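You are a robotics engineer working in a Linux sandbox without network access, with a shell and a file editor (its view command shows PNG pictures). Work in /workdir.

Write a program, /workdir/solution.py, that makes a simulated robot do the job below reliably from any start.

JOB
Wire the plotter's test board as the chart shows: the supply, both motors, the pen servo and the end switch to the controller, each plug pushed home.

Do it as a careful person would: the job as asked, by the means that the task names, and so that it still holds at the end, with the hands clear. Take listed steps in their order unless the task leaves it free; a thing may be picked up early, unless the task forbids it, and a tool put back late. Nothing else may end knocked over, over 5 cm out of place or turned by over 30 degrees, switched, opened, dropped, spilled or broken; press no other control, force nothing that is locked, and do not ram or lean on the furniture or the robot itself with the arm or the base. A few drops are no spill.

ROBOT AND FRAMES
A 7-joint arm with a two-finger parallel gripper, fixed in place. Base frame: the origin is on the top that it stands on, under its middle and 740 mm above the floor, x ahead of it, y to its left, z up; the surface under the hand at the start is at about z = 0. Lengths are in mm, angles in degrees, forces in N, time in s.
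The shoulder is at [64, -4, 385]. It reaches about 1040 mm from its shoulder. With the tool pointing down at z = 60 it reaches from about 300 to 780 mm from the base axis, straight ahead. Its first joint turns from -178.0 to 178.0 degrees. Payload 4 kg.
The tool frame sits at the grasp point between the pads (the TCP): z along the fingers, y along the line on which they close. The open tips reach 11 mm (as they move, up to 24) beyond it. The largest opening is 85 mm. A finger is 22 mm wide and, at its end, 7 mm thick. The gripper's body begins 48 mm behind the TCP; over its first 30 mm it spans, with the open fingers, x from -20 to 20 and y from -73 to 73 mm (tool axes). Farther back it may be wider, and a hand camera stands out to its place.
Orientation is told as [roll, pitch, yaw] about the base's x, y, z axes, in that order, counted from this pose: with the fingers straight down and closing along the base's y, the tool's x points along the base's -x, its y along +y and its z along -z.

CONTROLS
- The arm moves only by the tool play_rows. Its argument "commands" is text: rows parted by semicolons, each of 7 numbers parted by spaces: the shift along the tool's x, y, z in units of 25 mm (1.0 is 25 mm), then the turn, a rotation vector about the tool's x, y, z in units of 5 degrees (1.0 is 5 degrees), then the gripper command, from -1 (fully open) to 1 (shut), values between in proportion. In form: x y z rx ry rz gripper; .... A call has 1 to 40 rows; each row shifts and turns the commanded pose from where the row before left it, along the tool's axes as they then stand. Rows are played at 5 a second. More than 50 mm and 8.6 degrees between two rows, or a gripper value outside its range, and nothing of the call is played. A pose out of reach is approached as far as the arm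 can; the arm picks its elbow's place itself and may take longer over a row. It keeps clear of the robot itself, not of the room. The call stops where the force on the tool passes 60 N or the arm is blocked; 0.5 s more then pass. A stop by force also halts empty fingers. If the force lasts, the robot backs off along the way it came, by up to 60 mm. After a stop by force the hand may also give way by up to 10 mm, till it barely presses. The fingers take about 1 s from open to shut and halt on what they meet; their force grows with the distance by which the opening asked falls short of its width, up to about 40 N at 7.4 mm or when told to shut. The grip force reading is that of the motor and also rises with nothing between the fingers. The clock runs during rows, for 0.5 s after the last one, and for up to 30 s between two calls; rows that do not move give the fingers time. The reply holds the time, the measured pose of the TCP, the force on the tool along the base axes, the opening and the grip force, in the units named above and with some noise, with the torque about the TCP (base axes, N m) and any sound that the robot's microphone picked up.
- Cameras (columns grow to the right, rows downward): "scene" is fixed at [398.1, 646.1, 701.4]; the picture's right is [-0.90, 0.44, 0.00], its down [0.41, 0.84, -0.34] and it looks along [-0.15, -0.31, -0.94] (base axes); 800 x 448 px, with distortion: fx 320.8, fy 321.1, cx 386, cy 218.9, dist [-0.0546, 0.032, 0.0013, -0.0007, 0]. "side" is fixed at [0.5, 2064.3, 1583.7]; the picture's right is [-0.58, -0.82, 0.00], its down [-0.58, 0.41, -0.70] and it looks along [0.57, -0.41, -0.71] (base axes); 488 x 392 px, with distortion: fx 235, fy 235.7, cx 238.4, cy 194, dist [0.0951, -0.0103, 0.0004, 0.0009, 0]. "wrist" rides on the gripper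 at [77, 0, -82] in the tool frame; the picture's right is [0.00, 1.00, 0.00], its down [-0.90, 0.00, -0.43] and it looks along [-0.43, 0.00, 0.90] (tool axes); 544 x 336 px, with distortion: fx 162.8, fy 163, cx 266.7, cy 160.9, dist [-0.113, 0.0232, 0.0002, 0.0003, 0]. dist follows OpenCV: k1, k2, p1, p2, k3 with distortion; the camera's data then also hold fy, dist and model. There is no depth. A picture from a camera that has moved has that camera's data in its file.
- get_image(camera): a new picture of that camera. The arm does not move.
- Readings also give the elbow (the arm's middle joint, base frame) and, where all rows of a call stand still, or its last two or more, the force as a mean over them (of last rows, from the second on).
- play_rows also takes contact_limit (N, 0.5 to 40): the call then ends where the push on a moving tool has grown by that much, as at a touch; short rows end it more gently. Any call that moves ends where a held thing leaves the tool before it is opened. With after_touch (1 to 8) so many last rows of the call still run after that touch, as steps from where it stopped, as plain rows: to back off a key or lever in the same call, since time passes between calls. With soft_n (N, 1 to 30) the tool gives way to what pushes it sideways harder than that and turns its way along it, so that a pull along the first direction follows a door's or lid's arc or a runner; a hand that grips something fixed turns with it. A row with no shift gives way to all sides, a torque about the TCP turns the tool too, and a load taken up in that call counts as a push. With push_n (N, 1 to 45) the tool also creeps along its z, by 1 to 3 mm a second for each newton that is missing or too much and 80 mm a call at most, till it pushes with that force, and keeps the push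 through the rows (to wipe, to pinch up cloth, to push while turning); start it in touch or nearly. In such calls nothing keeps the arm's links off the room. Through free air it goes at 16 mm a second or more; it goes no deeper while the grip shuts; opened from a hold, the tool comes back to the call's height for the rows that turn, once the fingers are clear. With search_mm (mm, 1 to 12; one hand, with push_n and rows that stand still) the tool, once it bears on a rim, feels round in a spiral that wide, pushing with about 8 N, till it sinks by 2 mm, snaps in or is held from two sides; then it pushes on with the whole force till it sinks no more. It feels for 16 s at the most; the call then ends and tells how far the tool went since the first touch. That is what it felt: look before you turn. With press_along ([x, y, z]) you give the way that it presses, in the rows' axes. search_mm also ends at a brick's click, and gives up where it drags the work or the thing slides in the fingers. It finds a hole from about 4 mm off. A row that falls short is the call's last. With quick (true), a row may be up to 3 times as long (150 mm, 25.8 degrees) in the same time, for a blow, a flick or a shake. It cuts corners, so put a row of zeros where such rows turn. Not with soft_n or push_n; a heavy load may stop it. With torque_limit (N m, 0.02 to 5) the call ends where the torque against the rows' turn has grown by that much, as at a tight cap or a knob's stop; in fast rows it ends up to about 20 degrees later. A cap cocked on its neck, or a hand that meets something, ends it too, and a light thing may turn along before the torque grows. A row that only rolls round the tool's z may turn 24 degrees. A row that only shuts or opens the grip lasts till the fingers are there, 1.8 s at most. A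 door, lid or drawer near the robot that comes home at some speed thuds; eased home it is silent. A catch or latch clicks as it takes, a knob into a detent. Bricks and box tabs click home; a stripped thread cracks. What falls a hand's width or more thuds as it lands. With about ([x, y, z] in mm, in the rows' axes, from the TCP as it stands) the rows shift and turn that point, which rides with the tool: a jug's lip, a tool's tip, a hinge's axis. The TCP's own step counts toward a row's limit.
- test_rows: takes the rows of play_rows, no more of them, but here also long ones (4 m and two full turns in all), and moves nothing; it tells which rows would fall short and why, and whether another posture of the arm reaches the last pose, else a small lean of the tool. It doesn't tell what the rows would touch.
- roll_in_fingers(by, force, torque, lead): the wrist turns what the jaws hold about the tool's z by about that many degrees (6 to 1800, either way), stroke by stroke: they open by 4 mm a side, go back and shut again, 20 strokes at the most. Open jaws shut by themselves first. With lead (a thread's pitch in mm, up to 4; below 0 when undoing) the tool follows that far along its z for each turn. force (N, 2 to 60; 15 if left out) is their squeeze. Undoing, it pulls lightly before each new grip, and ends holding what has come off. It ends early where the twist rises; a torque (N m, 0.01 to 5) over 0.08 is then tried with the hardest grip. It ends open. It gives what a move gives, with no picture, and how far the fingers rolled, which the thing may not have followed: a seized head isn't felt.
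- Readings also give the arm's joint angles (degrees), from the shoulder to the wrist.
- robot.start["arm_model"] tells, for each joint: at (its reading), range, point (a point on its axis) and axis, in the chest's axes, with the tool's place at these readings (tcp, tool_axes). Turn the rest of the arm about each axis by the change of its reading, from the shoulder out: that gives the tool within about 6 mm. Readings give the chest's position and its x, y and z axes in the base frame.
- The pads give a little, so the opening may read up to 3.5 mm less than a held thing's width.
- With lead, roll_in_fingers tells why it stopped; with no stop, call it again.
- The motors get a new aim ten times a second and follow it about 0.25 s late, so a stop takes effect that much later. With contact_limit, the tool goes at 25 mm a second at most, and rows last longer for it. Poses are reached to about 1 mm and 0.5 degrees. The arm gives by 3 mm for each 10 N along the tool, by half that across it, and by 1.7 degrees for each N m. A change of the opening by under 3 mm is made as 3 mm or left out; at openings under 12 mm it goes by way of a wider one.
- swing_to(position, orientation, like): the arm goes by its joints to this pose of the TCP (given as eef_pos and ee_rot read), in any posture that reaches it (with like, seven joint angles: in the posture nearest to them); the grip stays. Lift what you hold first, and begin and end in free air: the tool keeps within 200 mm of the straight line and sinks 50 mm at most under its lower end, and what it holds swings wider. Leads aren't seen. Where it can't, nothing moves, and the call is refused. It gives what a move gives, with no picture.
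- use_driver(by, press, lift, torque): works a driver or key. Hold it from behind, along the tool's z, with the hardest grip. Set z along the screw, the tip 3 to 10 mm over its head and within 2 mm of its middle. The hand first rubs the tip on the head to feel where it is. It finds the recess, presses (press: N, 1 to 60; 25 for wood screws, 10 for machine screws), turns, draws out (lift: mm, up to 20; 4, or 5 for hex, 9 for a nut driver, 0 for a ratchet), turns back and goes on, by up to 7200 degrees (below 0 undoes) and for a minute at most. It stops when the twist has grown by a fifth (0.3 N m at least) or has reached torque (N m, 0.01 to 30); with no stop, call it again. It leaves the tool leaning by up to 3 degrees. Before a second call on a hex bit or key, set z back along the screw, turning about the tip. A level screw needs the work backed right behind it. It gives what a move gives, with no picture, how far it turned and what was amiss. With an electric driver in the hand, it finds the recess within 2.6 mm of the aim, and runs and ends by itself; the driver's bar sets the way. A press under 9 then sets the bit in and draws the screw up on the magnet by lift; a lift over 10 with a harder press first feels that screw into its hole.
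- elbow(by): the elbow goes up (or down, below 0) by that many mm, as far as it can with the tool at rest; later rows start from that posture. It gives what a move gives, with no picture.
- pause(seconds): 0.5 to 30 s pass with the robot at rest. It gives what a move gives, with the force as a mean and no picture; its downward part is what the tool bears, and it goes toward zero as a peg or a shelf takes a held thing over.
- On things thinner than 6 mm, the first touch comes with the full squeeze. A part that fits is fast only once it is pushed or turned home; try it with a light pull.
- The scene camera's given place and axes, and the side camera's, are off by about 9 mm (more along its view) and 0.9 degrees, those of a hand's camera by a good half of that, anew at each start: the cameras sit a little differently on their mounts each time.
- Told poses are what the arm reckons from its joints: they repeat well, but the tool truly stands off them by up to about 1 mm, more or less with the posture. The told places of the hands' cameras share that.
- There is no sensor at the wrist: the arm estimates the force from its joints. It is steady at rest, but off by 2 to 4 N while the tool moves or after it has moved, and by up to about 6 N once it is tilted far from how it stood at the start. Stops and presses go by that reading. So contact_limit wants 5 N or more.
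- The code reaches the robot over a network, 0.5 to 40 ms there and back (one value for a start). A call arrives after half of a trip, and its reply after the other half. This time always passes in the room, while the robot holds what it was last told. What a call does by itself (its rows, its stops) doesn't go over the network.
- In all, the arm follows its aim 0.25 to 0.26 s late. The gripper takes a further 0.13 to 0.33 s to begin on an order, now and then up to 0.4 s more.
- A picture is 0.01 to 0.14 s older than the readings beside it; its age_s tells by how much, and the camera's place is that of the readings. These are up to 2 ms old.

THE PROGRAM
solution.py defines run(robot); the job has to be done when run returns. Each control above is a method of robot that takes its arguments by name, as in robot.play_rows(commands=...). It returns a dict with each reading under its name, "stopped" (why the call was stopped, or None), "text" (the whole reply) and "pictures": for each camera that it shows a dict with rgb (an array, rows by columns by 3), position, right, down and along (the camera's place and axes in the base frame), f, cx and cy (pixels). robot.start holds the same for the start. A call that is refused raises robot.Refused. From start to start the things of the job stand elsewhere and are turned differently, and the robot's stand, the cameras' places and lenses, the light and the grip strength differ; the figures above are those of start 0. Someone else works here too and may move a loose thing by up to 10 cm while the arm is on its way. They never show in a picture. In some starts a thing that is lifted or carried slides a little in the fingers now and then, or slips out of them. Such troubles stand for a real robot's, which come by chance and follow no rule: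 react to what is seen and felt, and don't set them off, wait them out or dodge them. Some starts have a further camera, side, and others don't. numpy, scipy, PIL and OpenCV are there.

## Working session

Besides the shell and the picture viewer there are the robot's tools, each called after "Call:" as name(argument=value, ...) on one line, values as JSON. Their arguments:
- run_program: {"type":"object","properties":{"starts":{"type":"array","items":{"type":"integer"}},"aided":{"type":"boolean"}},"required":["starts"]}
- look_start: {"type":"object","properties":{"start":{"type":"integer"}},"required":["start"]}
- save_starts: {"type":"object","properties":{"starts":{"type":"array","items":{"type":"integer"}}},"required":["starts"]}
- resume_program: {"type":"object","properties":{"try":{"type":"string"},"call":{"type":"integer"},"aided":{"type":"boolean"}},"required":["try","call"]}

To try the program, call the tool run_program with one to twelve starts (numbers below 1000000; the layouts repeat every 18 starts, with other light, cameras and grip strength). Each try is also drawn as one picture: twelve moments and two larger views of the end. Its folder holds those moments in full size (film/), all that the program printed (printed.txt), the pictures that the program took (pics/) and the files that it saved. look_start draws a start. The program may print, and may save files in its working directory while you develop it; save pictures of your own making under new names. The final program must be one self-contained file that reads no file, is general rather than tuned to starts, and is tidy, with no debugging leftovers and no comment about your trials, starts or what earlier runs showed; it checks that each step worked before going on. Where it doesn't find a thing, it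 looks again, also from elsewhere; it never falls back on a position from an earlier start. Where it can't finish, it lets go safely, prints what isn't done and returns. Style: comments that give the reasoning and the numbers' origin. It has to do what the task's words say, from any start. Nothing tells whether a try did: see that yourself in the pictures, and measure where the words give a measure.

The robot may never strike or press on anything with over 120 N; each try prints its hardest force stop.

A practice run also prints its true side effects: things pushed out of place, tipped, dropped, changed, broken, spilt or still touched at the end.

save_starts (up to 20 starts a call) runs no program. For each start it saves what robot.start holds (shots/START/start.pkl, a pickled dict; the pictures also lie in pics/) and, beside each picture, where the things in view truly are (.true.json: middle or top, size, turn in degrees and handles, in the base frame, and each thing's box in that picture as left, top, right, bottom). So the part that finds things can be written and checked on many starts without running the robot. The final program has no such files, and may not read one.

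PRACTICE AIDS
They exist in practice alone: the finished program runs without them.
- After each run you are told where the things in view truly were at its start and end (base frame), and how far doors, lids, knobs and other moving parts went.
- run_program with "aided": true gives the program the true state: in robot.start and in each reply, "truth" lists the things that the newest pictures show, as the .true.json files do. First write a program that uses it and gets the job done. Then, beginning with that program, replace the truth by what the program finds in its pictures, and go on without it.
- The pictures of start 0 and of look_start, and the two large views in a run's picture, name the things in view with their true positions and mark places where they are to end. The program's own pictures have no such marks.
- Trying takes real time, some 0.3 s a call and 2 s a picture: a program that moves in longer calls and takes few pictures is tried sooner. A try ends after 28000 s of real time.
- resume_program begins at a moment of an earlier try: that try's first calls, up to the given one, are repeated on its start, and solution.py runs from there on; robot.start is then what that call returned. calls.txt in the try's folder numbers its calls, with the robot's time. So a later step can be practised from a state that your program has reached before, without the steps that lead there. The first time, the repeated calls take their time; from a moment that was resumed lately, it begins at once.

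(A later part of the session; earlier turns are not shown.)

```bash
cd /workdir && cat src/a_core.py
```

```text
import itertools
from collections import namedtuple

import cv2
import numpy as np
from scipy.ndimage import find_objects, label, maximum_filter
from scipy.optimize import least_squares
from scipy.spatial.transform import Rotation

X, Y, UP = np.eye(3)

# Board frame: origin on the bench under the controller's middle socket, x into the sockets,
# y along the board toward the supply, z up. Sizes were triangulated with the hand camera.
SOCKET_Z = 42.3
Socket = namedtuple("Socket", "y width height is_round")   # of the dark opening
SOCKETS = {
    "supply": Socket(270.0, 7.5, 7.5, True),
    "motor A": Socket(165.0, 14.0, 7.5, False),
    "controller POWER": Socket(80.0, 7.5, 7.5, True),
    "controller A": Socket(40.0, 14.0, 7.5, False),
    "controller B": Socket(0.0, 14.0, 7.5, False),
    "controller PEN": Socket(-40.0, 12.0, 8.0, False),
    "controller STOP": Socket(-80.0, 9.5, 9.0, False),
    "motor B": Socket(-155.0, 14.0, 7.5, False),
    "pen servo": Socket(-225.0, 12.0, 8.0, False),
    "end switch": Socket(-295.0, 9.5, 9.0, False),
}
# What the chart shows, in the order of wiring. A lead's second plug comes to rest some 210 mm
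# beside its first; in this order that is on free bench and within reach.
WIRING = {
    "green": ("end switch", "controller STOP"),
    "orange": ("pen servo", "controller PEN"),
    "blue": ("motor B", "controller B"),
    "red": ("controller A", "motor A"),
    "black": ("supply", "controller POWER"),
}
LID_CENTRE = np.array([35.0, 0.0, 61.0])   # the controller's red lid
LID_SIZE = (200.0, 62.0)

CAMERA_PLACE = np.array([77.2, 0.0, -82.0])   # the hand camera in the tool frame, as told
CAMERA_TILT = 25.5
SHOULDER = np.array([60.0, 0.0, 385.0])       # from the arm's model, like the next two
WRIST_TO_TCP = 309.5
REACH = (258.0, 726.0)   # shoulder to wrist: 243 at the elbow's limit, 735 stretched, less a margin


# ---------------------------------------------------------------- geometry, camera and arm

def turn(axis, degrees):
    return Rotation.from_euler(axis, degrees, degrees=True).as_matrix()


def tool_axes(attitude):
    """The tool's axes for (yaw, pitch, roll); at zero the fingers point down and the camera is at -x."""
    return turn("ZYX", attitude) @ np.diag([-1.0, 1.0, -1.0])


def heading(yaw):
    return np.array([np.cos(np.radians(yaw)), np.sin(np.radians(yaw)), 0.0])


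def bearing(v):
    return float(np.degrees(np.arctan2(v[1], v[0])))


def wrap(degrees):
    return (degrees + 180.0) % 360.0 - 180.0


def norm(v):
    return float(np.linalg.norm(v))


def at_height(p, z):
    return np.array([p[0], p[1], z], float)


def plane_grid(origin, a_axis, a_values, b_axis, b_values):
    """Points of a plane: rows follow the a axis, columns the b axis."""
    return origin + a_values[:, None, None] * a_axis + b_values[None, :, None] * b_axis


class Frame:
    """An upright frame on the bench: an origin and a yaw."""

    def __init__(self, origin=(0, 0, 0), yaw=0.0):
        self.origin, self.yaw = np.array(origin, float), float(yaw)
        self.axes = turn("z", yaw)

    def to_base(self, p):
        return np.asarray(p, float) @ self.axes.T + self.origin

    def from_base(self, p):
        return (np.asarray(p, float) - self.origin) @ self.axes


class Picture:
    """A picture with its camera in some frame. `mount` corrects the told place (mm) and axes (mrad)."""

    def __init__(self, data, mount=np.zeros(6), frame=Frame()):
        self.rgb = np.asarray(data["rgb"])
        self.f = np.array([data["f"], data.get("fy", data["f"])], float)
        self.c = np.array([data["cx"], data["cy"]], float)
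        self.dist = np.zeros(5)
        if data.get("dist") is not None:
            self.dist[:len(data["dist"])] = data["dist"]
        u, _, v = np.linalg.svd(np.array([data["right"], data["down"], data["along"]], float).T)
        self.told_axes, self.told_place = frame.axes.T @ u @ v, frame.from_base(data["position"])
        self.set_mount(mount)

    def set_mount(self, mount):
        self.place = self.told_place + self.told_axes @ mount[:3]
        self.axes = self.told_axes @ Rotation.from_rotvec(mount[3:] / 1000).as_matrix()

    def tool(self):
        """The TCP and the tool's axes when the hand camera took this picture."""
        axes = self.told_axes @ turn("z", -90) @ turn("y", CAMERA_TILT)
        return self.told_place - axes @ CAMERA_PLACE, axes

    def project(self, points):
        """The pixels of points; far outside the picture for what the lens can't see."""
        q = (np.asarray(points, float) - self.place) @ self.axes
        depth = np.maximum(q[..., 2], 1e-3)
        x, y = q[..., 0] / depth, q[..., 1] / depth
        r2 = np.minimum(x * x + y * y, 25.0)
        k1, k2, p1, p2, k3 = self.dist
        k = 1 + r2 * (k1 + r2 * (k2 + r2 * k3))
        uv = np.stack([x * k + 2 * p1 * x * y + p2 * (r2 + 2 * x * x),
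                       y * k + 2 * p2 * x * y + p1 * (r2 + 2 * y * y)], -1) * self.f + self.c
        return np.where(((q[..., 2] > 5) & (r2 < 5.0))[..., None], uv, -1e4)

    def sees(self, points, border=2):
        uv = self.project(points)
        return ((uv >= border) & (uv <= np.array(self.rgb.shape[1::-1]) - 1 - border)).all(-1)

    def sample(self, points, image=None, how=cv2.INTER_LINEAR):
        """What the picture, or an image made from it, shows at a 2-D array of points."""
        uv = self.project(points).astype(np.float32)
        return cv2.remap(self.rgb if image is None else image, uv[..., 0], uv[..., 1], how)


class Blocked(Exception):
    """A move that was meant to be free was cut short: by an obstacle, or because the plug fell from the hand."""


class Arm:
    """Absolute moves on top of the relative rows, in a frame of one's choice.

    Yaws aren't wrapped: a move turns through their difference, which keeps the last joint in its range."""

    def __init__(self, robot):
        self.robot = robot
        self.state = robot.start
        self.opening = self.width
        self.mount = np.zeros(6)
        self.heard = set()
        self.enter(Frame())

    def enter(self, frame):
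        self.frame, self.shoulder = frame, frame.from_base(SHOULDER)
        self.aim_attitude = np.zeros(3)
        self.resync()

    @property
    def p(self):
        return self.frame.from_base(self.state["eef_pos"])

    @property
    def attitude(self):
        roll, pitch, yaw = self.state["ee_rot"]
        return np.array([self.aim_attitude[0] + wrap(yaw - self.frame.yaw - self.aim_attitude[0]), pitch, roll])

    @property
    def force(self):
        return np.array(self.state.get("mean force", self.state["force"]), float) @ self.frame.axes

    @property
    def width(self):
        return float(self.state["gripper_width"])

    @property
    def holding(self):
        return self.opening == 0 and self.width > 9   # a plug is 13 mm at its thinnest, a cable 4

    def resync(self):
        """Count later moves from the measured pose: right after a stop, and at rest in free air."""
        self.aim, self.aim_attitude = self.p, self.attitude

    def note(self, reply):
        self.state = reply
        self.heard |= {sound for sound in ("snap", "pop") if sound in str(reply.get("heard"))}
        return reply

    def wrist(self, p, attitude):
        """The wrist as seen from the shoulder."""
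        return p - WRIST_TO_TCP * tool_axes(attitude)[:, 2] - self.shoulder

    def margin(self, p, attitude):
        """How many mm the wrist stays inside the shell that the arm can reach."""
        d = np.linalg.norm(self.wrist(p, attitude), axis=-1)
        return np.minimum(d - REACH[0], REACH[1] - d)

    def into_reach(self, p, attitude, margin=8.0):
        """The nearest place at the same height that leaves that margin."""
        w = self.wrist(np.array(p, float), attitude)
        low, high = (np.sqrt(max(d * d - w[2] ** 2, 1.0)) for d in (REACH[0] + margin, REACH[1] - margin))
        return p + at_height(w * (np.clip(norm(w[:2]), low, high) / norm(w[:2]) - 1), 0)

    def reaching(self, p, attitude):
        """That pose, with the fingers leaning away from the shoulder or toward it as far as the reach asks."""
        away = np.radians(bearing(p - self.shoulder) - attitude[0])
        leaning = [attitude + np.array([0, -np.cos(away), np.sin(away)]) * by for by in sorted(range(-24, 25, 3), key=abs)]
        best = max((tilted for tilted in leaning if abs(tilted[1:]).max() <= max(30, *np.abs(attitude[1:]))),
                   key=lambda tilted: min(self.margin(p, tilted), 5))
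        return self.into_reach(p, best, 4), best

    def last_joint(self, p, attitude):
        """About where the last joint stands, if it is mid-range with the tool at yaw 0."""
        return wrap(180 - bearing(self.wrist(p, attitude))) + attitude[0]

    def play(self, rows, **options):
        grip = float(np.clip(1 - self.opening / 42.5, -1, 1))
        text = "; ".join(" ".join(f"{v:.5f}" for v in (*row, grip)) for row in rows)
        reply = self.note(self.robot.play_rows(commands=text, **options))
        if reply["stopped"] and not options:
            self.resync()
            raise Blocked(reply["stopped"])
        return not reply["stopped"] and "out of reach" not in reply["text"]

    def move(self, p=None, attitude=None, opening=None, step=35.0, rest=2, **options):
        """Go in rows of at most `step` mm, straight as far as the reach allows, then rest for some rows.

        True unless the move was stopped."""
        p = self.aim if p is None else np.array(p, float)
        attitude = self.aim_attitude if attitude is None else np.array(attitude, float)
        self.opening = self.opening if opening is None else opening
        margin = min(0.0, self.margin(self.aim, self.aim_attitude), self.margin(p, attitude)) - 1.0
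        n = int(max(1, np.ceil(norm(p - self.aim) / step), np.ceil(abs(attitude - self.aim_attitude).sum() / 8)))
        here, axes, rows = self.aim, tool_axes(self.aim_attitude), []
        for share in np.arange(1, n + 1) / n:
            between = self.aim_attitude + (attitude - self.aim_attitude) * share
            there = self.into_reach(self.aim + (p - self.aim) * share, between, margin)
            swing = Rotation.from_matrix(axes.T @ tool_axes(between)).as_rotvec()
            parts = int(norm(there - here) // 48) + 1   # a row may be 50 mm long
            for _ in range(parts):
                rows.append([*((there - here) @ axes / parts / 25), *(np.degrees(swing) / parts / 5)])
                axes = axes @ Rotation.from_rotvec(swing / parts).as_matrix()
            here = there
        rows += [[0.0] * 6] * rest
        self.aim, self.aim_attitude = p, (self.aim_attitude + attitude) / 2
        if all(self.play(rows[i:i + 40], **options) for i in range(0, len(rows), 40)):
            self.aim_attitude = attitude
            return True
        self.resync()
        return False

    def pause(self, seconds):
        self.note(self.robot.pause(seconds=seconds))

    def rise_to(self, z, opening=None):
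        if self.aim[2] < z - 1:
            self.move(self.into_reach(at_height(self.aim, z), self.aim_attitude, -6), opening=opening, rest=0)

    def settle_at(self, p, attitude):
        """A move in free air, repeated while the servo's error is over 0.3 mm or 0.4 degrees."""
        for _ in range(3):
            self.move(p, attitude)
            self.resync()
            if norm(self.p - p) < 0.3 and abs(self.attitude - attitude).max() < 0.4:
                break

    def swing(self, p, yaw):
        """In the base frame, to a pose with the tool down, the elbow up and the last joint mid-range."""
        azimuth = bearing(p - SHOULDER)
        like = [azimuth, 35.0, 0.0, 85.0, 0.0, 60.0, wrap(180 + yaw - azimuth)]
        try:
            self.note(self.robot.swing_to(position=[float(v) for v in p],
                                          orientation=[0.0, 0.0, wrap(yaw)], like=like))
            self.pause(0.5)
        except self.robot.Refused:
            by = like[6] - self.state["joint angles"][6] + azimuth - bearing(self.p - SHOULDER)
            self.move(p, [yaw + 360 * round((self.attitude[0] + by - yaw) / 360), 0, 0])
        self.aim_attitude = np.array([yaw, 0.0, 0.0])
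        self.resync()

    def look(self):
        return Picture(self.robot.get_image(camera="wrist")["pictures"]["wrist"], self.mount, self.frame)

    def look_from(self, p, attitude, opening=None):
        """A picture from a pose in free air, or from as near to it as the arm gets."""
        self.move(self.into_reach(p, attitude), attitude, opening, rest=3)
        self.resync()
        return self.look()
```

```bash
cd /workdir && cat src/b_board.py
```

```text
# ---------------------------------------------------------------- finding the board

TRAVEL_Z = 370.0   # the chart is 265 mm tall, and a swing may sink by 50 mm


def find_lid(picture):
    """The controller's red lid as (centre, bearing of its long side, misfit), or None."""
    step = 3.0
    xs, ys = np.arange(-300, 1000, step), np.arange(-1000, 1000, step)
    grid = plane_grid(LID_CENTRE[2] * UP, X, xs, Y, ys)
    r, g, b = cv2.GaussianBlur(picture.sample(grid).astype(np.float32), (0, 0), 0.7).transpose(2, 0, 1)
    # Red, unlike wood or orange, has about as little green as blue.
    red = ((r > 1.55 * g) & (r > 50) & (g - b < 0.3 * (r - g))).astype(np.uint8)
    red = cv2.morphologyEx(red, cv2.MORPH_CLOSE, np.ones((3, 3), np.uint8))
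    best = None
    for contour in cv2.findContours(red, cv2.RETR_EXTERNAL, cv2.CHAIN_APPROX_NONE)[0]:
        if cv2.contourArea(contour) * step ** 2 < 0.35 * LID_SIZE[0] * LID_SIZE[1]:
            continue
        filled = cv2.drawContours(np.zeros_like(red), [contour], 0, 1, -1)
        cells = np.argwhere(cv2.morphologyEx(filled, cv2.MORPH_OPEN, np.ones((5, 5), np.uint8)))
        if len(cells) < 20:
            continue
        centre, size, angle = cv2.minAreaRect((cells * step + [xs[0], ys[0]]).astype(np.float32))
        misfit = abs(max(size) / LID_SIZE[0] - 1) + abs(min(size) / LID_SIZE[1] - 1)
        if norm(centre - SHOULDER[:2]) < 900 and misfit < 0.7 and (best is None or misfit < best[2]):
            best = (np.append(centre, 0.0), angle + (90 if size[1] > size[0] else 0), misfit)
    return best


def board_from_lid(lid, toward):
    """The board frame whose y axis (to the supply) points most nearly along `toward`."""
    centre, angle, _ = lid
    yaw = angle - 90 if heading(angle) @ toward > 0 else angle + 90
    return Frame(centre - LID_CENTRE[0] * heading(yaw), wrap(yaw))


def socket_place(board, name):
    return board.to_base([0.0, SOCKETS[name].y, SOCKET_Z])


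def peak(score):
    """Row and column of a score's maximum to a fraction of a cell; None if it lies on the rim."""
    i, j = np.unravel_index(score.argmax(), score.shape)
    if not (0 < i < score.shape[0] - 1 and 0 < j < score.shape[1] - 1):
        return None
    offsets = [(a - c) / (2 * min(a - 2 * score[i, j] + c, -1e-9))
               for a, c in ((score[i - 1, j], score[i + 1, j]), (score[i, j - 1], score[i, j + 1]))]
    return i + offsets[0], j + offsets[1]


def match_on_face(picture, board, centre, pattern, step, radius):
    """Where a pattern (rows up, columns along y) lies on the sockets' face near `centre`, and how well."""
    pad = int(radius / step)
    zs, ys = ((np.arange(n + 2 * pad) - (n + 2 * pad - 1) / 2) * step for n in pattern.shape)
    grey = picture.rgb.astype(np.float32).mean(2)
    face = picture.sample(plane_grid(centre, UP, zs, board.axes[:, 1], ys), grey, cv2.INTER_CUBIC)
    score = cv2.matchTemplate(face, pattern.astype(np.float32), cv2.TM_CCOEFF_NORMED)
    at = peak(score)
    if at is None:
        return centre, 0.0
    return centre + ((at[0] - pad) * UP + (at[1] - pad) * board.axes[:, 1]) * step, float(score.max())


def opening_mask(name, z, y):
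    _, width, height, is_round = SOCKETS[name]
    return np.hypot(y, z) < width / 2 if is_round else (abs(y) < width / 2) & (abs(z) < height / 2)


def find_opening(picture, board, name, radius, rim=4.0):
    """A socket's dark opening on its pale plate, as a point of the face; None if it isn't seen."""
    centre = socket_place(board, name)
    if not picture.sees(centre, 12):
        return None
    step = 0.25
    z, y = np.meshgrid(*(np.arange(-s / 2 - rim, s / 2 + rim + 0.01, step) for s in SOCKETS[name][2:0:-1]),
                       indexing="ij")
    pattern = cv2.GaussianBlur(1 - opening_mask(name, z, y).astype(np.float32), (0, 0), 0.8 / step)
    point, score = match_on_face(picture, board, centre, pattern, step, radius)
    return point if score > 0.8 else None


def find_controller_face(picture, board):
    """The controller's row of five plates over five labels, as (shift of the face, score)."""
    z, y = np.meshgrid(np.arange(-28.0, 16.5), np.arange(-102.0, 102.5), indexing="ij")
    pattern = np.zeros(z.shape, np.float32)
    for name, (at, *_) in SOCKETS.items():
        if name.startswith("controller"):
            pattern[(abs(y - at) < 11.5) & (abs(z) < 11) & ~opening_mask(name, z, y - at)] = 1
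            pattern[(abs(y - at) < 17) & (z > -27) & (z < -14)] = 0.7
    centre = board.to_base([0.0, 0.0, SOCKET_Z + z.mean()])
    point, score = match_on_face(picture, board, centre, cv2.GaussianBlur(pattern, (0, 0), 1.2), 1.0, 28)
    return point - centre, score


def fit_board(pictures, board, mount):
    """Board frame and hand-camera mount that best explain the openings in all pictures.

    Returns them with the number of openings that fit and their rms error in pixels."""
    x = np.r_[board.origin, board.yaw, mount]
    for radius in (5.0, 2.5):
        seen = []
        for picture in pictures:
            picture.set_mount(x[4:])
            shift, score = find_controller_face(picture, board) if radius > 3 else (0.0, 0.0)
            near = Frame(board.origin + (shift if score > 0.5 else 0.0), board.yaw)
            found = {name: find_opening(picture, near, name, radius) for name in SOCKETS}
            names = [name for name in SOCKETS if found[name] is not None]
            if names:
                seen.append((picture, names, picture.project([found[name] for name in names])))
        if not seen:
            return board, mount, 0, np.inf

        def errors(x):
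            frame, out = Frame(x[:3], x[3]), []
            for picture, names, uv in seen:
                picture.set_mount(x[4:])
                out.append((picture.project([socket_place(frame, name) for name in names]) - uv).ravel())
            # Weak priors, weighed against 0.25 px: the mount is off by some 5 mm and 10 mrad, the bench by 1 mm.
            return np.r_[np.concatenate(out), x[4:7] * 0.05, x[7:] * 0.025, x[2] * 0.25]

        x = least_squares(errors, x, loss="soft_l1", f_scale=0.4).x
        board = Frame(x[:3], x[3])
    miss = np.hypot(*errors(x)[:-7].reshape(-1, 2).T)
    good = miss[miss < 1.0]
    return board, x[4:], len(good), float(np.sqrt(np.mean(good ** 2))) if len(good) else np.inf


def sightings(arm):
    """Where the lid shows: at the start, then on turning the hand round on the spot, as walls may be near."""
    here = at_height(arm.p, TRAVEL_Z)
    lids = [find_lid(Picture(arm.robot.start["pictures"][name])) for name in ("scene", "wrist")]
    yield from sorted(filter(None, lids), key=lambda lid: lid[2])[:1]
    for yaw in (0, 90, 180, 270):
        arm.swing(arm.into_reach(here, [yaw, 0, 0]), yaw)
        scene = Picture(arm.robot.get_image(camera="scene")["pictures"]["scene"])
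        yield from sorted(filter(None, map(find_lid, (arm.look(), scene))), key=lambda lid: lid[2])[:1]


def face_sockets(arm, lid):
    """Go before the sockets; returns a rough board frame and camera mount, or None if they don't show.

    The lid doesn't tell front from back, so both sides may need a look."""
    outward = lid[0] - SHOULDER
    for toward in (outward, -outward):
        board = board_from_lid(lid, toward)
        arm.rise_to(TRAVEL_Z)
        arm.swing(arm.into_reach(board.to_base([-130, 0, TRAVEL_Z]), [board.yaw, 0, 0]), board.yaw)
        picture, guesses = arm.look_from(board.to_base([-130, 0, 310]), arm.aim_attitude), []
        # The camera's place is least sure along its view, and 10 mm there spoil the patterns' scale.
        for mount in np.arange(-30, 31, 5)[:, None] * np.eye(6)[2]:
            picture.set_mount(mount)
            seen = find_lid(picture)
            if seen:
                guess = board_from_lid(seen, board.axes[:, 1])
                guesses.append((find_controller_face(picture, guess)[1], guess, mount))
        score, board, mount = max(guesses, key=lambda guess: guess[0], default=(0, None, None))
        if score > 0.55:   # about 0.9 from the front, under 0.3 from the back
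            return board, mount
    arm.rise_to(TRAVEL_Z)
    return None


def calibrate(arm, board, mount):
    """The board frame, with the hand camera calibrated on the sockets; None if they don't fit."""
    yaw, pictures = arm.aim_attitude[0] + wrap(board.yaw - arm.aim_attitude[0]), []
    for higher in (0, 15):
        # Turns about two axes make all six of the mount's errors show.
        pictures += [arm.look_from(board.to_base(p) + higher * UP, [yaw + by, pitch, 0]) for p, by, pitch in (
            ([-95, 0, 130], 0, -20), ([-60, -60, 95], 40, 0), ([-55, 0, 85], 0, 0),
            ([-60, 60, 95], -40, 0), ([-75, 60, 85], 0, -25))]
        fit = board, mount
        for some in (pictures[:1], pictures, pictures):
            *fit, count, rms = fit_board(some, *fit)
        if count >= 14 and rms < 0.5:
            board, arm.mount = fit
            return board
    arm.rise_to(TRAVEL_Z)
    return None


def locate_board(arm):
    """The board frame, or None if the board isn't found."""
    arm.rise_to(TRAVEL_Z, opening=85.0)
    for lid in sightings(arm):
        rough = face_sockets(arm, lid)
        board = rough and calibrate(arm, *rough)
        if board:
            return board
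    return None
```

```bash
cd /workdir && cat src/c_plugs.py
```

```text
# ---------------------------------------------------------------- seeing leads and plugs

# Once the bench has been made grey: hue, its tolerance, and the saturation of a pixel
# that is half plug and half bench. Black is told by its darkness.
HUES = {"red": (2, 13.5, 0.29), "orange": (29, 13.5, 0.33), "green": (140, 35, 0.22), "blue": (223, 35, 0.28)}
BODY = np.array([26.0, 16.0, 13.0])   # a plug's body: length, width, height
NOSE = {colour: 9.0 if colour == "black" else 8.0 for colour in WIRING}
TIP = 24.0       # how far the nearly shut finger tips reach beyond the TCP
EDGE = -280.0    # x of the bench's front edge
END = -605.0     # y of its end, beyond the end switch


def box(x, y, z):
    return np.array(list(itertools.product(x, y, z)), float)


def rod(x0, r0, x1, r1):
    angles = np.radians(np.arange(0, 360, 45))
    return np.array([[x, r * np.cos(a), r * np.sin(a)] for x, r in ((x0, r0), (x1, r1)) for a in angles])


# Convex parts of a plug about the body's middle, nose toward +x: the body (less 0.3 mm
# for its rounded edges), the strain relief and the first stretch of cable.
PLUG_PARTS = (box(*((-s, s) for s in BODY / 2 - 0.3)), rod(-13, 3.6, -22, 2.5), rod(-22, 2.0, -30, 2.0))


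def hand_parts(opening):
    """Convex parts of the gripper in the tool frame, a little oversize."""
    parts = [box((-40, 40), (-45, 45), (-110, -46))]
    tip = TIP - 13 * (opening / 85) ** 3
    if 9 < opening < 20:   # with a plug in it
        parts.append(box((-26, 26), (-9, 9), (tip - 14, tip + 2)))
    for side in (-1, 1):
        inner = side * opening / 2
        parts.append(box((-11.5, 11.5), (inner, inner + side * 8), (tip - 38, tip + 0.5)))
        parts.append(np.r_[box((-14, 14), (inner + side * 6, inner + side * 13), (tip - 12,)),
                           box((-14, 14), (inner + side * 2, inner + side * 22), (tip - 38,))])
        parts.append(np.r_[box((-20, 20), (inner, inner + side * 27), (tip - 37,)),
                           box((-20, 20), (side * 5, side * 55 + inner / 2), (-60,))])
    return parts


def draw_hull(mask, picture, points):
    """Mark the outline of a convex solid; its points are joined by pieces, as the lens bends lines."""
    i, j = np.triu_indices(len(points), 1)
    share = np.linspace(0, 1, 7)[:, None, None]
    uv = picture.project(points[i] * share + points[j] * (1 - share)).reshape(-1, 2)
    uv = uv[uv[:, 0] > -5e3]
    if len(uv) > 2:
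        cv2.fillConvexPoly(mask, cv2.convexHull(np.round(uv * 8).astype(np.int32)), 1, shift=3)


class Plug:
    """A plug's pose: its body's middle, the way its nose points, and how far that dips."""

    def __init__(self, colour, centre, yaw, pitch=0.0):
        self.colour, self.centre, self.yaw, self.pitch = colour, np.array(centre, float), wrap(yaw), pitch
        self.axes = turn("ZY", [yaw, pitch])
        # In the picture where it was found: how well its colour filled it, and how clear its edge and its cable were.
        self.score = self.edge = self.tail = 0.0

    @property
    def merit(self):
        return 0.4 * self.score + 0.5 * self.edge + 0.25 * self.tail

    def point(self, p):
        return np.asarray(p, float) @ self.axes.T + self.centre


class View:
    """A hand-camera picture in the board frame, sorted into colours: per lead, each pixel's share from 0 to 1."""

    def __init__(self, picture, opening):
        self.picture = picture
        tcp, axes = picture.tool()
        hand, board = np.zeros((2, *picture.rgb.shape[:2]), np.uint8)
        for part in hand_parts(opening):
            draw_hull(hand, picture, part @ axes.T + tcp)
        for y in range(-340, 330, 67):
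            draw_hull(board, picture, box((-6, 400), (y, y + 67), (0, 14)))
            draw_hull(board, picture, box((0, 400), (y, y + 67), (14, 90)))
        draw_hull(board, picture, box((-25, 400), (END - 100, -340), (0, 14)))   # the robot's foot
        self.hand = cv2.dilate(hand, np.ones((3, 3), np.uint8))
        self.hidden = self.hand | cv2.dilate(board, np.ones((3, 3), np.uint8))

        bench = plane_grid(0, X, np.arange(-220.0, -10, 4), Y, np.arange(END, 400, 4))
        samples = picture.sample(bench)[self.shows(bench)]
        samples = samples if len(samples) > 50 else picture.rgb[self.hand == 0]
        grey = np.maximum(np.median(samples, axis=0), 1).astype(np.float32)
        balanced = cv2.GaussianBlur(picture.rgb.astype(np.float32), (0, 0), 0.5) / grey
        hue, saturation, value = cv2.cvtColor(balanced, cv2.COLOR_RGB2HSV).transpose(2, 0, 1)
        # The bench and its shadows stay under a saturation of 0.1; in the dark, saturation is only grain.
        lit = np.clip((saturation * value - 0.05) / 0.07, 0, 1)
        self.share = {colour: lit * np.clip((saturation - 0.09) / (half - 0.09) / 2, 0, 1) * (abs(wrap(hue - at)) < wide)
                      for colour, (at, wide, half) in HUES.items()}
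        # Black plugs are 0.2 to 0.6 times as bright as the bench around them (they are glossy), shadows over 0.7.
        light = balanced.mean(2)
        around = cv2.morphologyEx(np.minimum(light, 1.15), cv2.MORPH_CLOSE, np.ones((41, 41), np.uint8))
        dark = 1 - light / np.maximum(around, 0.5)
        plain = np.clip(1 - 2 * lit * np.clip((saturation - 0.1) / 0.42, 0, 1), 0, 1)
        # For finding edges, darkness is kept as it is: a shadow fades out, a plug ends at once.
        self.tone = {**self.share, "black": 1.6 * dark * plain}
        self.share["black"] = np.clip((dark - 0.24) / 0.22, 0, 1) * plain

    def shows(self, points):
        """Which of these points are in the picture, with neither hand nor board there."""
        return self.picture.sees(points, 4) & (self.picture.sample(points, self.hidden) == 0)

    def evidence(self, colour, masked=True):
        """+0.5 where the colour shows, -0.5 on bare bench, about 0 where something else may cover it."""
        others = np.clip(sum(self.share[c] for c in HUES if c != colour), 0, 1)
        if colour != "black":
            others = np.maximum(others, np.clip(2 * self.share["black"] - 1, 0, 1))
        if not masked:
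            return (self.share[colour] - 0.5).astype(np.float32)
        return ((self.share[colour] - 0.5 + 0.4 * others) * (self.hidden == 0)).astype(np.float32)


def outline_distance(uv, u, v):
    """Signed distance (px, below 0 inside) of pixels to the convex outline of some picture points."""
    hull = cv2.convexHull(uv.astype(np.float32))[:, 0].astype(float)
    if len(hull) < 3:
        return np.full(np.broadcast(u, v).shape, 1e3)
    edge = np.roll(hull, -1, 0) - hull
    n = np.c_[edge[:, 1], -edge[:, 0]] / np.hypot(*edge.T)[:, None]
    return (u[..., None] * n[:, 0] + v[..., None] * n[:, 1] - (hull * n).sum(1)).max(-1)


def silhouette(picture, plug):
    """A window round a plug and its pixels' distances to the outline; None unless all of it is in the picture."""
    uvs = [picture.project(plug.point(part)) for part in PLUG_PARTS]
    every, size = np.concatenate(uvs), np.array(picture.rgb.shape[1::-1])
    if every.min() < 0 or (every.max(0) > size - 1).any():
        return None
    low = np.maximum(np.floor(every.min(0)).astype(int) - 4, 0)
    high = np.minimum(np.ceil(every.max(0)).astype(int) + 5, size)
    u, v = np.arange(low[0], high[0], dtype=float)[None, :], np.arange(low[1], high[1], dtype=float)[:, None]
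    return np.s_[low[1]:high[1], low[0]:high[0]], np.min([outline_distance(uv, u, v) for uv in uvs], axis=0)


def agreement(view, evidence, plug):
    """How well a plug's silhouette covers its colour and follows its edges; also sets the plug's score."""
    shown = silhouette(view.picture, plug)
    if shown is None:
        return -1e3
    window, distance = shown
    inside = np.clip(0.5 - distance / 2, 0, 1)
    plug.score = float(2 * (evidence[window] * inside).sum() / (inside.sum() + 1))
    band = np.exp(-(distance / 2) ** 2) * distance
    inner, outer = np.maximum(-band, 0), np.maximum(band, 0)
    tone = view.tone[plug.colour][window]
    plug.edge = float((tone * inner).sum() / (inner.sum() + 1) - (tone * outer).sum() / (outer.sum() + 1))
    return plug.score + 1.5 * plug.edge


def climb(function, start, steps, rounds):
    """Pattern search for a maximum, halving the steps each round."""
    x, steps = np.array(start, float), np.array(steps, float)
    best = function(x)
    for _ in range(rounds):
        for _ in range(10):
            before = best
            for i, sign in itertools.product(range(len(x)), (1, -1)):
                trial = x.copy()
                trial[i] += sign * steps[i]
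                value = function(trial)
                if value > best:
                    x, best = trial, value
            if best == before:
                break
        steps /= 2
    return x, best


def cable_behind(picture, evidence, plug):
    """How clearly (0 to 1) a thin line leaves a lying plug's tail, on the best of a fan of 32 mm arcs."""
    along, bend = np.meshgrid(np.arange(0.0, 33, 2), np.linspace(-0.025, 0.025, 15))
    middle, left, right = (picture.sample(plug.point(np.stack([-20 - along, bend * along ** 2 + aside, -0.1 * along], -1)),
                                          evidence) for aside in (0, -5.5, 5.5))
    return float((middle - np.maximum(np.maximum(left, right), 0) * 0.7).mean(1).max()) + 0.5


def plug_pattern(yaw, step):
    """A lying plug from above as weights: its body, its tail, and the bare bench beside that."""
    cells = np.arange(-33.0, 33.1, step)
    x, y, _ = (plane_grid(0, X, cells, Y, cells) @ turn("z", yaw)).transpose(2, 0, 1)
    tail = (x < -14) & (x > -32)
    pattern = ((abs(x) < 13) & (abs(y) < 8)) + tail * (2.0 * (abs(y) < 2.3) - 0.8 * (abs(abs(y) - 8) < 3))
    return (pattern / abs(pattern).sum()).astype(np.float32)


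def fit_lying(view, evidence, near):
    """The plug lying flat on the bench, close to a guess, that fits the picture best."""
    def plug_at(x):
        return Plug(near.colour, [x[0], x[1], BODY[2] / 2], x[2])

    plug = plug_at(climb(lambda x: agreement(view, evidence, plug_at(x)),
                         [*near.centre[:2], near.yaw], [1.4, 1.4, 6], 3)[0])
    agreement(view, evidence, plug)
    plug.tail = cable_behind(view.picture, evidence, plug)
    return plug


def overlap(plug, other):
    """The share of a plug's body that lies within another's."""
    cells = plug.point(plane_grid(0, X, np.arange(-12.0, 13, 2), Y, np.arange(-7.0, 8, 2)))
    return float((abs((cells - other.centre) @ other.axes) < BODY / 2).all(-1).mean())


def find_plugs(view, colour, low, high):
    """The plugs of a colour that lie on the bench between two corners (x, y), best first."""
    picture, evidence, step = view.picture, view.evidence(colour), 1.5
    grid = plane_grid(BODY[2] / 2 * UP, X, np.arange(low[0] - 36, high[0] + 36, step),
                      Y, np.arange(low[1] - 36, high[1] + 36, step))
    flat = picture.sample(grid, evidence)
    allowed = view.shows(grid) & (grid[..., :2] > low).all(-1) & (grid[..., :2] < high).all(-1)
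    # A body fills a 13 mm square and a cable doesn't; a wide patch of the colour is no plug.
    allowed &= (cv2.blur(flat, (9, 9)) > 0.08) & (cv2.blur(flat, (41, 41)) < 0.05)
    yaws, fits = np.arange(0.0, 360, 15), []
    patches = label(allowed)[0]
    for number, (rows, columns) in list(enumerate(find_objects(patches), 1))[:12]:
        window = np.s_[rows.start - 22:rows.stop + 22, columns.start - 22:columns.stop + 22]
        match = np.array([cv2.filter2D(flat[window], -1, plug_pattern(yaw, step)) for yaw in yaws])
        match *= patches[window] == number
        peaks = np.argwhere((match > max(0.1, 0.6 * match.max())) & (match == maximum_filter(match, (3, 7, 7), mode="wrap")))
        for k, i, j in sorted(peaks, key=lambda at: -match[tuple(at)])[:8]:
            fits.append(fit_lying(view, evidence, Plug(colour, grid[window][i, j], yaws[k])))
    # The body looks alike from both ends, and two that touch form one patch; the cables tell.
    plugs = []
    for plug in sorted(fits, key=lambda plug: -plug.merit):
        if plug.score > 0.3 and plug.merit > 0.5 and all(overlap(plug, other) < 0.25 for other in plugs):
            plugs.append(plug)
    return plugs


def fit_raised(view, expected):
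    """A plug in the fingers or in a socket, allowing for a shift along and across it."""
    evidence = view.evidence(expected.colour, masked=False)

    def plug_at(x):
        return Plug(expected.colour, expected.point([x[0], x[1], 0]), expected.yaw, expected.pitch)

    def fit(x):   # the light penalty holds the fit still where a dark plug has a dark background
        return agreement(view, evidence, plug_at(x)) - 0.0004 * (x[0] ** 2 + x[1] ** 2)

    plug = plug_at(climb(fit, [0, 0], [1.6, 0.8], 4)[0])
    agreement(view, evidence, plug)
    return plug


def grown(mask, by):
    return cv2.dilate(mask.astype(np.uint8), np.ones((2 * by + 1,) * 2, np.uint8)) > 0


def spread(mask, seed):
    """Follow a thin shape from a cell (row, column) in it; yields the front of cells reached, one cell a step."""
    mask = mask.astype(np.uint8)
    reached = cv2.circle(np.zeros_like(mask), (int(seed[1]), int(seed[0])), 6, 1, -1) & mask
    front = reached
    # Squares and crosses in turn make a step about as long in all directions.
    for shape in itertools.cycle((cv2.MORPH_RECT, cv2.MORPH_CROSS)):
        if not front.any():
            return
        yield front > 0
        front = cv2.dilate(front, cv2.getStructuringElement(shape, (3, 3))) & mask & ~reached
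        reached = reached | front


def side_of(plug, mate):
    """+1 for the left plug of a lead that lies in a U, -1 for the right one, 0 if it lies crossed or stretched out."""
    across = (plug.centre - mate.centre) / norm(plug.centre - mate.centre)
    left = np.cross(heading(plug.yaw) + heading(mate.yaw), across)[2]
    crossed = (plug.point(-90 * X) - mate.point(-90 * X)) @ across < 10
    return 0 if crossed or abs(left) < 0.7 else int(np.sign(left))
```

```bash
cd /workdir && cat src/d_hands.py
```

```text
# ---------------------------------------------------------------- handling one plug

CARRY_Z = 105.0   # TCP height at which a held plug clears the wired ones (49 mm) and their cables
HANG_Z = 420.0    # and at which the other plug of a hanging lead clears them

# How the tool stands to a lying plug: its yaw less the plug's, its pitch and its roll.
Grip = namedtuple("Grip", "twist pitch roll")
# A plug in the hand: the grip, and the plug's middle from the TCP in the tool frame.
Hold = namedtuple("Hold", "colour grip offset")

# Boxes (low corner, high corner) round the board's base, its parts and the motors' tops.
BOARD_BOXES = [((-5, -335, -50), (92, 320, 14)), ((0, -315, 0), (92, 310, 62)), ((14, -185, 0), (92, 195, 88))]
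CAMERA_BOX = box((40, 100), (-45, 45), (-115, -65))   # the hand camera's housing, oversize


def lies_flat(arm):
    """Whether the held plug is gripped across its width, as it is unless it lay on its side."""
    return abs(arm.width - BODY[1]) < 1.2


def grip_pose(plug, grip, opening=26.0):
    """TCP and attitude for a grip on a lying plug, with the fingers' lowest corner 1 mm over the bench."""
    attitude = np.array([plug.yaw + grip.twist, grip.pitch, grip.roll], float)
    along = tool_axes(attitude)[:, 2]
    pitch, roll = np.radians([grip.pitch, grip.roll])
    # 2 mm behind the middle, the fingers end 4 mm short of the sockets' face once the plug is home.
    # Fingers that lean toward the face need more room, as it rises 19 mm over their tips.
    back = 2.0 + (19.0 * np.tan(pitch) if pitch > 0 and abs(grip.twist) < 90 else 0.0)
    through = at_height(plug.centre - min(back, 7.0) * heading(plug.yaw), 9.0)
    tips_z = 1.0 + 11.0 * abs(np.sin(pitch)) + (opening / 2 + 7.0) * abs(np.sin(roll))
    return through + along * ((tips_z - 9.0) / along[2] - TIP), attitude


def is_free(arm, p, attitude, opening, wired):
    """Whether the arm can take a pose without the hand meeting the board or a wired plug."""
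    if arm.margin(p, attitude) < 0 or abs(arm.last_joint(p, attitude)) > 166:
        return False
    if p[0] < -130:
        return True
    points = np.concatenate([*hand_parts(opening), CAMERA_BOX]) @ tool_axes(attitude).T + p
    boxes = BOARD_BOXES + [((-42, SOCKETS[name].y - 14, 0), (0, SOCKETS[name].y + 14, 50)) for name in wired]
    return not any(((points > low) & (points < high)).all(1).any() for low, high in boxes)


def tilts_at(arm, name):
    """The (pitch, roll) pairs at which the hand reaches a socket, most upright first.

    The plug is gripped at that pitch, so it stays level; a roll turns it, which only a round one may."""
    rolls = range(-24, 25, 3) if SOCKETS[name].is_round else [0]
    tilts = []
    for pitch, roll in itertools.product(range(-28, 17, 4), rolls):
        attitude = [0, pitch, roll]
        home = np.array([-15.0, SOCKETS[name].y, SOCKET_Z]) - 19 * tool_axes(attitude)[:, 2]
        # From the start of the approach to the end of the push, which aims 12 mm too deep.
        if min(arm.margin(home + shift * X, attitude) for shift in (-22, 12)) >= 0:
            tilts.append((pitch, roll))
    return sorted(tilts, key=lambda tilt: abs(tilt[0]) + 1.5 * abs(tilt[1]))


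# Grips for only moving a plug, plainest first. Pitched below -28 the camera would meet the
# bench; rolled by over 20, the upper finger would miss the plug.
MOVING_GRIPS = sorted(
    (Grip(*grip) for grip in itertools.product((0, -20, 20, -180, -200, -160), range(-28, 43, 7), range(-20, 21, 5))),
    key=lambda g: abs(g.pitch) + 2.5 * abs(g.roll) + 0.6 * abs((g.twist + 90) % 180 - 90) + 8 * (g.twist < -90))


def choose_grip(arm, plug, name, wired, shift=0.0):
    """The plainest grip that reaches a plug, coming from `shift` mm along it, and whether it can go
    straight on into the socket `name`. (None, False) if there is none."""
    pitches = dict.fromkeys(pitch for pitch, _ in tilts_at(arm, name)) if name else ()
    # Jaws that close 20 degrees askew turn the plug square to them.
    wiring = [Grip(twist, pitch, 0) for twist in (0, -20, 20) for pitch in pitches]
    for i, grip in enumerate(wiring + MOVING_GRIPS):
        p, attitude = grip_pose(plug, grip)
        if all(is_free(arm, p + by * heading(plug.yaw), attitude, 30.0, wired) for by in {0.0, shift}):
            return grip, i < len(wiring)
    return None, False


def hover_over(arm, plug, grip):
    """Look at a plug from over its grip; returns the view and the plug as seen there, if it is there."""
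    p, attitude = grip_pose(plug, grip)
    axes = tool_axes(attitude)
    over = p - 62 * axes[:, 2] - 20 * axes[:, 0]
    over[2] = max(over[2], 92.0)
    arm.rise_to(over[2])
    view = View(arm.look_from(over, attitude, 56.0), 56.0)
    plugs = find_plugs(view, plug.colour, plug.centre[:2] - 35, plug.centre[:2] + 35)
    return view, min(plugs, key=lambda seen: norm(seen.centre - plug.centre) - 50 * seen.merit, default=None)


def ways_in(view, plug):
    """Ways for the fingers to come at a plug, as (opening, shift along it), the clearest first.

    Where a cable lies across or beside the plug, they land before or behind it and sweep it off."""
    window, distance = silhouette(view.picture, plug)
    things = (sum(view.share.values()) > 0.55).astype(np.float32)   # shadows stay under that
    things[window] *= distance > 2
    things[view.hidden > 0] = 0.05

    def covered(opening, low, high):
        across = np.arange(8.0, opening / 2 + 9)
        cells = plane_grid(-3 * UP, X, np.arange(low, high + 1), Y, np.r_[-across, across])
        return float(view.picture.sample(plug.point(cells), things).sum())   # mm2

    def trouble(opening, shift):
        """What the fingers land on, and what they would drag up to the plug."""
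        dragged = covered(opening, *((shift + 11, -15) if shift < 0 else (11, shift - 15))) if abs(shift) > 26 else 0
        return covered(opening, shift - 15, shift + 11) + dragged

    # A head start for the plain ways. From behind, the tail's taper guides the fingers; from the front
    # they tend to push the plug away along with what lies beside it.
    ways = {(28.0, 0.0): 0, (23.0, 0.0): 5, (23.0, -16.0): 20, (23.0, -30.0): 26, (23.0, -45.0): 34,
            (23.0, 16.0): 45, (23.0, 30.0): 70}
    return sorted((way for way in ways if plug.point([way[1], 0, 0])[0] < -25 or way[1] == 0),
                  key=lambda way: ways[way] + trouble(*way))


def touch_down(arm, p, attitude, gap=14.0, step=20.0):
    """Come down to a pose along the fingers, gently over the last `gap` mm; how far short of it a touch ended that."""
    along = tool_axes(attitude)[:, 2]
    arm.move(p - gap * along, attitude, step=step)
    arm.resync()
    arm.move(p + 2.5 * along, attitude, step=3, rest=0, contact_limit=6)
    arm.move(arm.aim - 2.5 * along)
    arm.resync()
    return float(arm.p[2] - p[2])


def pick(arm, plug, grip, way):
    """Grip a lying plug and lift it; returns the hold, or None if the fingers found nothing."""
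    opening, shift = way
    # Rolled jaws come in narrow, which lets the upper finger reach lower.
    opening = (23.0 if abs(grip.roll) > 10 else opening) + 0.4 * abs((grip.twist + 90) % 180 - 90)
    p, attitude = grip_pose(plug, grip, opening)
    along = tool_axes(attitude)[:, 2]
    landing = p + shift * heading(plug.yaw)
    arm.move(landing - 45 * along, attitude, opening, rest=1)
    short = touch_down(arm, landing, attitude)
    if shift and 2.5 < short < 7.5:   # pressed on a cable, a sweeping finger would wedge it against the plug
        short = touch_down(arm, p, attitude, short + 1, step=6)
    # On a 4 mm cable the fingers still reach the plug's upper half; on anything taller they don't.
    if short < 7.5:
        arm.move(p + (short if short > 2.5 else 0.0) * UP, attitude, step=6, rest=1)
        arm.move(opening=0.0, rest=5)
    hold = None
    if arm.holding:
        # The jaws centre the plug, and the bench has set its height.
        offset = (at_height(plug.centre, BODY[2] / 2) - arm.p) @ tool_axes(arm.attitude)
        hold = Hold(plug.colour, grip._replace(twist=-180 * (grip.twist < -90)), offset * [1, 0, 1])
    else:
        arm.move(opening=opening, rest=3)
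    arm.move(arm.aim - 25 * along, step=12, rest=0)
    arm.rise_to(CARRY_Z)
    return hold if arm.holding else None


def let_go(arm, opening=27.0):
    """Open just clear of a plug and leave along the fingers."""
    arm.move(opening=opening, rest=4)
    arm.move(arm.aim - 35 * tool_axes(arm.aim_attitude)[:, 2], step=12, rest=0)


def holding_pose(hold, centre, yaw):
    attitude = np.array([yaw + hold.grip.twist, hold.grip.pitch, hold.grip.roll], float)
    return centre - tool_axes(attitude) @ hold.offset, attitude


def see_held(arm, hold):
    """A view of the held plug, the plug as seen there, and how far it seems to have slid along itself."""
    view = View(arm.look(), arm.width)
    tcp, axes = view.picture.tool()
    yaw, pitch, _ = arm.attitude - hold.grip
    expected = Plug(hold.colour, tcp + axes @ hold.offset, yaw, pitch)
    plug = fit_raised(view, expected)
    return view, plug, float((plug.centre - expected.centre) @ heading(yaw))


def put_down(arm, hold, spot, doubtful=False):
    """Lay a held plug on the bench; False if it was lost on the way.

    One that has slid in the fingers hangs tail down, and pressing that on the bench would kink the
    cable. So it is let go with the tail just clear: up to 11 mm of slide, 15 of tail and 6 of bend."""
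    p, attitude = holding_pose(hold, spot.centre, spot.yaw)
    arm.move(arm.into_reach(at_height(p, CARRY_Z), attitude, 0), attitude, step=25, rest=3)
    kept = arm.holding
    if kept:
        _, plug, slide = see_held(arm, hold)
        clear = 32.0 if plug.score < 0.4 or abs(slide) > 4 else 14.0 if doubtful else 0.0
        touch_down(arm, p + clear * UP, attitude)
    let_go(arm, 27.0 + 0.2 * abs(hold.grip.roll))
    return kept


def hang(arm, over):
    """Lift a lead by the held plug until it hangs free. Rising over its other end draws it out from under others."""
    attitude = arm.aim_attitude
    for z, inside in ((250.0, 70), (HANG_Z, 130)):   # so far inside the bench's edge, in case it falls
        p = np.array([max(over[0], EDGE + inside), over[1], z])
        if not arm.move(*arm.reaching(p, attitude), step=15, rest=0, contact_limit=15):
            raise Blocked("the lead is caught")


def hook_side(view, colour):
    """+1 if the lower end of the lead in the hand hooks to the picture's left, else -1."""
    tcp, axes = view.picture.tool()
    cable = grown(view.share[colour] > 0.3, 1) & (view.hand == 0)
    cells = np.argwhere(cable)
    if not len(cells):
        return 1
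    root = view.picture.project(tcp + axes @ [26, 0, 19])[::-1]   # where it leaves the plug
    columns = [np.nonzero(front)[1].mean() for front in spread(cable, cells[np.hypot(*(cells - root).T).argmin()])]
    return 1 if np.mean(columns[-4:]) < np.mean(columns[-24:][:10]) else -1


def hanging_side(arm, hold):
    """Which plug of its U a hanging lead is held by."""
    p = np.array([-150.0, np.clip(arm.aim[1], -300, 0), HANG_Z])
    yaw = 90.0 if arm.aim_attitude[0] > 0 else -90.0   # so that only the bench is behind it
    arm.move(*arm.reaching(p, [yaw, 0, 0]), step=15, rest=15)
    return hook_side(View(arm.look(), arm.width), hold.colour)


def lay_out(arm, grip, side, landing, end, turned):
    """Land a hanging lead's other plug on `landing`, then bring the held one over `end`, pointing at the board.

    The cable is moulded as a U, and laid down in any other shape it rolls the plugs over. So the hand starts
    `turned` by up to 180 degrees and comes round as it sinks. The other plug hangs 65 mm behind it and
    meets the bench at a height of 360 mm."""
    start = at_height(landing + 65 * heading(side * turned), HANG_Z)
    last = arm.last_joint(start, [side * turned, 0, 0])
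    yaw = side * turned - last + np.clip(last, -160, 160)
    for out, along, z, share in ((65, 0, HANG_Z, 1), (75, 0, 355, 1), (110, 0, 320, 0.94),
                                 (110, 0.4, 250, 0.6), (60, 0.85, 170, 0.22), (0, 1, CARRY_Z, 0)):
        p = at_height(landing + out * heading(yaw) + along * (end - landing), z)
        arm.move(*arm.reaching(p, [share * yaw, grip.pitch, grip.roll]), step=15, rest=10 if z == HANG_Z else 0)


def push(arm, p, attitude):
    """From a pose with the nose at the face, push in steps until the plug snaps in or bears 17 N.

    Plugs snap at 12 to 15 N and slide in a weak grip from 28 N on; the arm gives 1 mm for 1.3 N.
    Returns how far past that pose the arm was sent."""
    arm.pause(0.5)
    rest_force = arm.force
    for depth in np.arange(10.0, 29.0, 3.0):
        arm.move(p + depth * X, attitude, step=2.0)
        if "snap" in arm.heard or (rest_force - arm.force)[0] > 17 or not arm.holding:
            break
    return depth


def rock(arm, p, attitude, depth, name):
    """Rock a plug about the socket's mouth while pushing it, nose up first.

    A stiff cable can hold a lying plug's tail up by 15 degrees, and over 3 degrees askew it jams half way in."""
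    mouth = np.array([0.0, SOCKETS[name].y, SOCKET_Z])
    for angle in (-3, -6, -9, -12, -15, 0, 3, 6, 9, 0):
        there, turned = mouth + turn("y", angle) @ (p - mouth) + depth * X, attitude + [0, angle, 0]
        if arm.margin(there, turned) > -6:
            arm.move(there, turned, step=2.0)
        if "snap" in arm.heard or not arm.holding:
            break


def push_home(arm, at_face, attitude, name):
    """Push a held plug into the socket before it; True if it snapped in, and then the arm is unloaded.

    The socket takes a nose within about 1 mm. Its height isn't seen from behind, so several are tried."""
    arm.heard.discard("snap")
    deepest = -np.inf
    for lift in (0.0, -1.6, 1.6, -3.2, 3.2):
        p = at_face + lift * UP
        arm.settle_at(p - 4 * X, attitude)
        depth = push(arm, p, attitude)
        if "snap" not in arm.heard and arm.p[0] > deepest + 0.8:
            deepest = arm.p[0]
            rock(arm, p, attitude, depth, name)
        if "snap" in arm.heard:
            arm.move(arm.aim - (arm.aim - arm.p)[0] * X, step=4.0)
            return True
        arm.move(p - 4 * X, attitude, step=4.0, rest=0)
        if not arm.holding:
            break
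    return False


def insert(arm, hold, name):
    """Carry a held plug to its socket and push it home; True if it snapped in. If not, it is drawn back."""
    roll = next(roll for pitch, roll in tilts_at(arm, name) if pitch == hold.grip.pitch)
    attitude = np.array([0.0, hold.grip.pitch, roll])
    ahead = BODY[0] / 2 + NOSE[hold.colour]
    before = np.array([-14 - ahead, SOCKETS[name].y, SOCKET_Z]) - tool_axes(attitude) @ hold.offset
    arm.move(arm.into_reach(at_height(before - 8 * X, CARRY_Z), attitude, 0), attitude, step=25, rest=0)
    if not arm.holding:
        return False
    arm.move(before, attitude, step=15, rest=3)
    arm.resync()

    # Plug and opening are in one picture, so the camera's own errors drop out of their offset.
    view, plug, slide = see_held(arm, hold)
    opening = find_opening(view.picture, Frame(), name, 4.0, rim=2.5)
    # A plug that has slid back by over 4 mm would put the fingers on the face before it is home.
    if plug.score < 0.4 or not -4 < slide < 7:
        return False
    aside = (SOCKETS[name].y if opening is None else opening[1]) - plug.centre[1]
    if push_home(arm, np.array([before[0] + 14 - slide, arm.p[1] + aside, before[2]]), attitude, name):
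        return True
    arm.move(before, attitude, step=4.0)
    return False


def grip_at_socket(arm, plug, name):
    """Grip a plug that is in a socket; returns the hold, or None."""
    pitch, roll = tilts_at(arm, name)[0]
    attitude = np.array([0.0, pitch, roll])
    along = tool_axes(attitude)[:, 2]
    p = plug.centre - 3 * X - 18 * along
    arm.rise_to(CARRY_Z)
    arm.move(arm.into_reach(at_height(p - 45 * along, CARRY_Z), attitude, 0), attitude, 27.0)
    arm.resync()
    if arm.move(p, attitude, step=4, contact_limit=8):
        arm.move(opening=0.0, rest=5)
    if arm.holding:
        return Hold(plug.colour, Grip(0, pitch, 0), (plug.centre - p) @ tool_axes(attitude))
    let_go(arm)
    return None


def protrusion(plug):
    """How far a plug in a socket is from home, where its body meets the face."""
    return -BODY[0] / 2 - plug.centre[0]


def push_again(arm, plug, name):
    """Push home a plug that sticks out of its socket; True if it snapped in."""
    arm.heard.discard("snap")
    if grip_at_socket(arm, plug, name):
        push(arm, arm.aim + (protrusion(plug) - NOSE[plug.colour]) * X, arm.aim_attitude)
        arm.move(arm.aim - (arm.aim - arm.p)[0] * X, step=4.0)
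        let_go(arm)
    arm.rise_to(CARRY_Z)
    return "snap" in arm.heard
```

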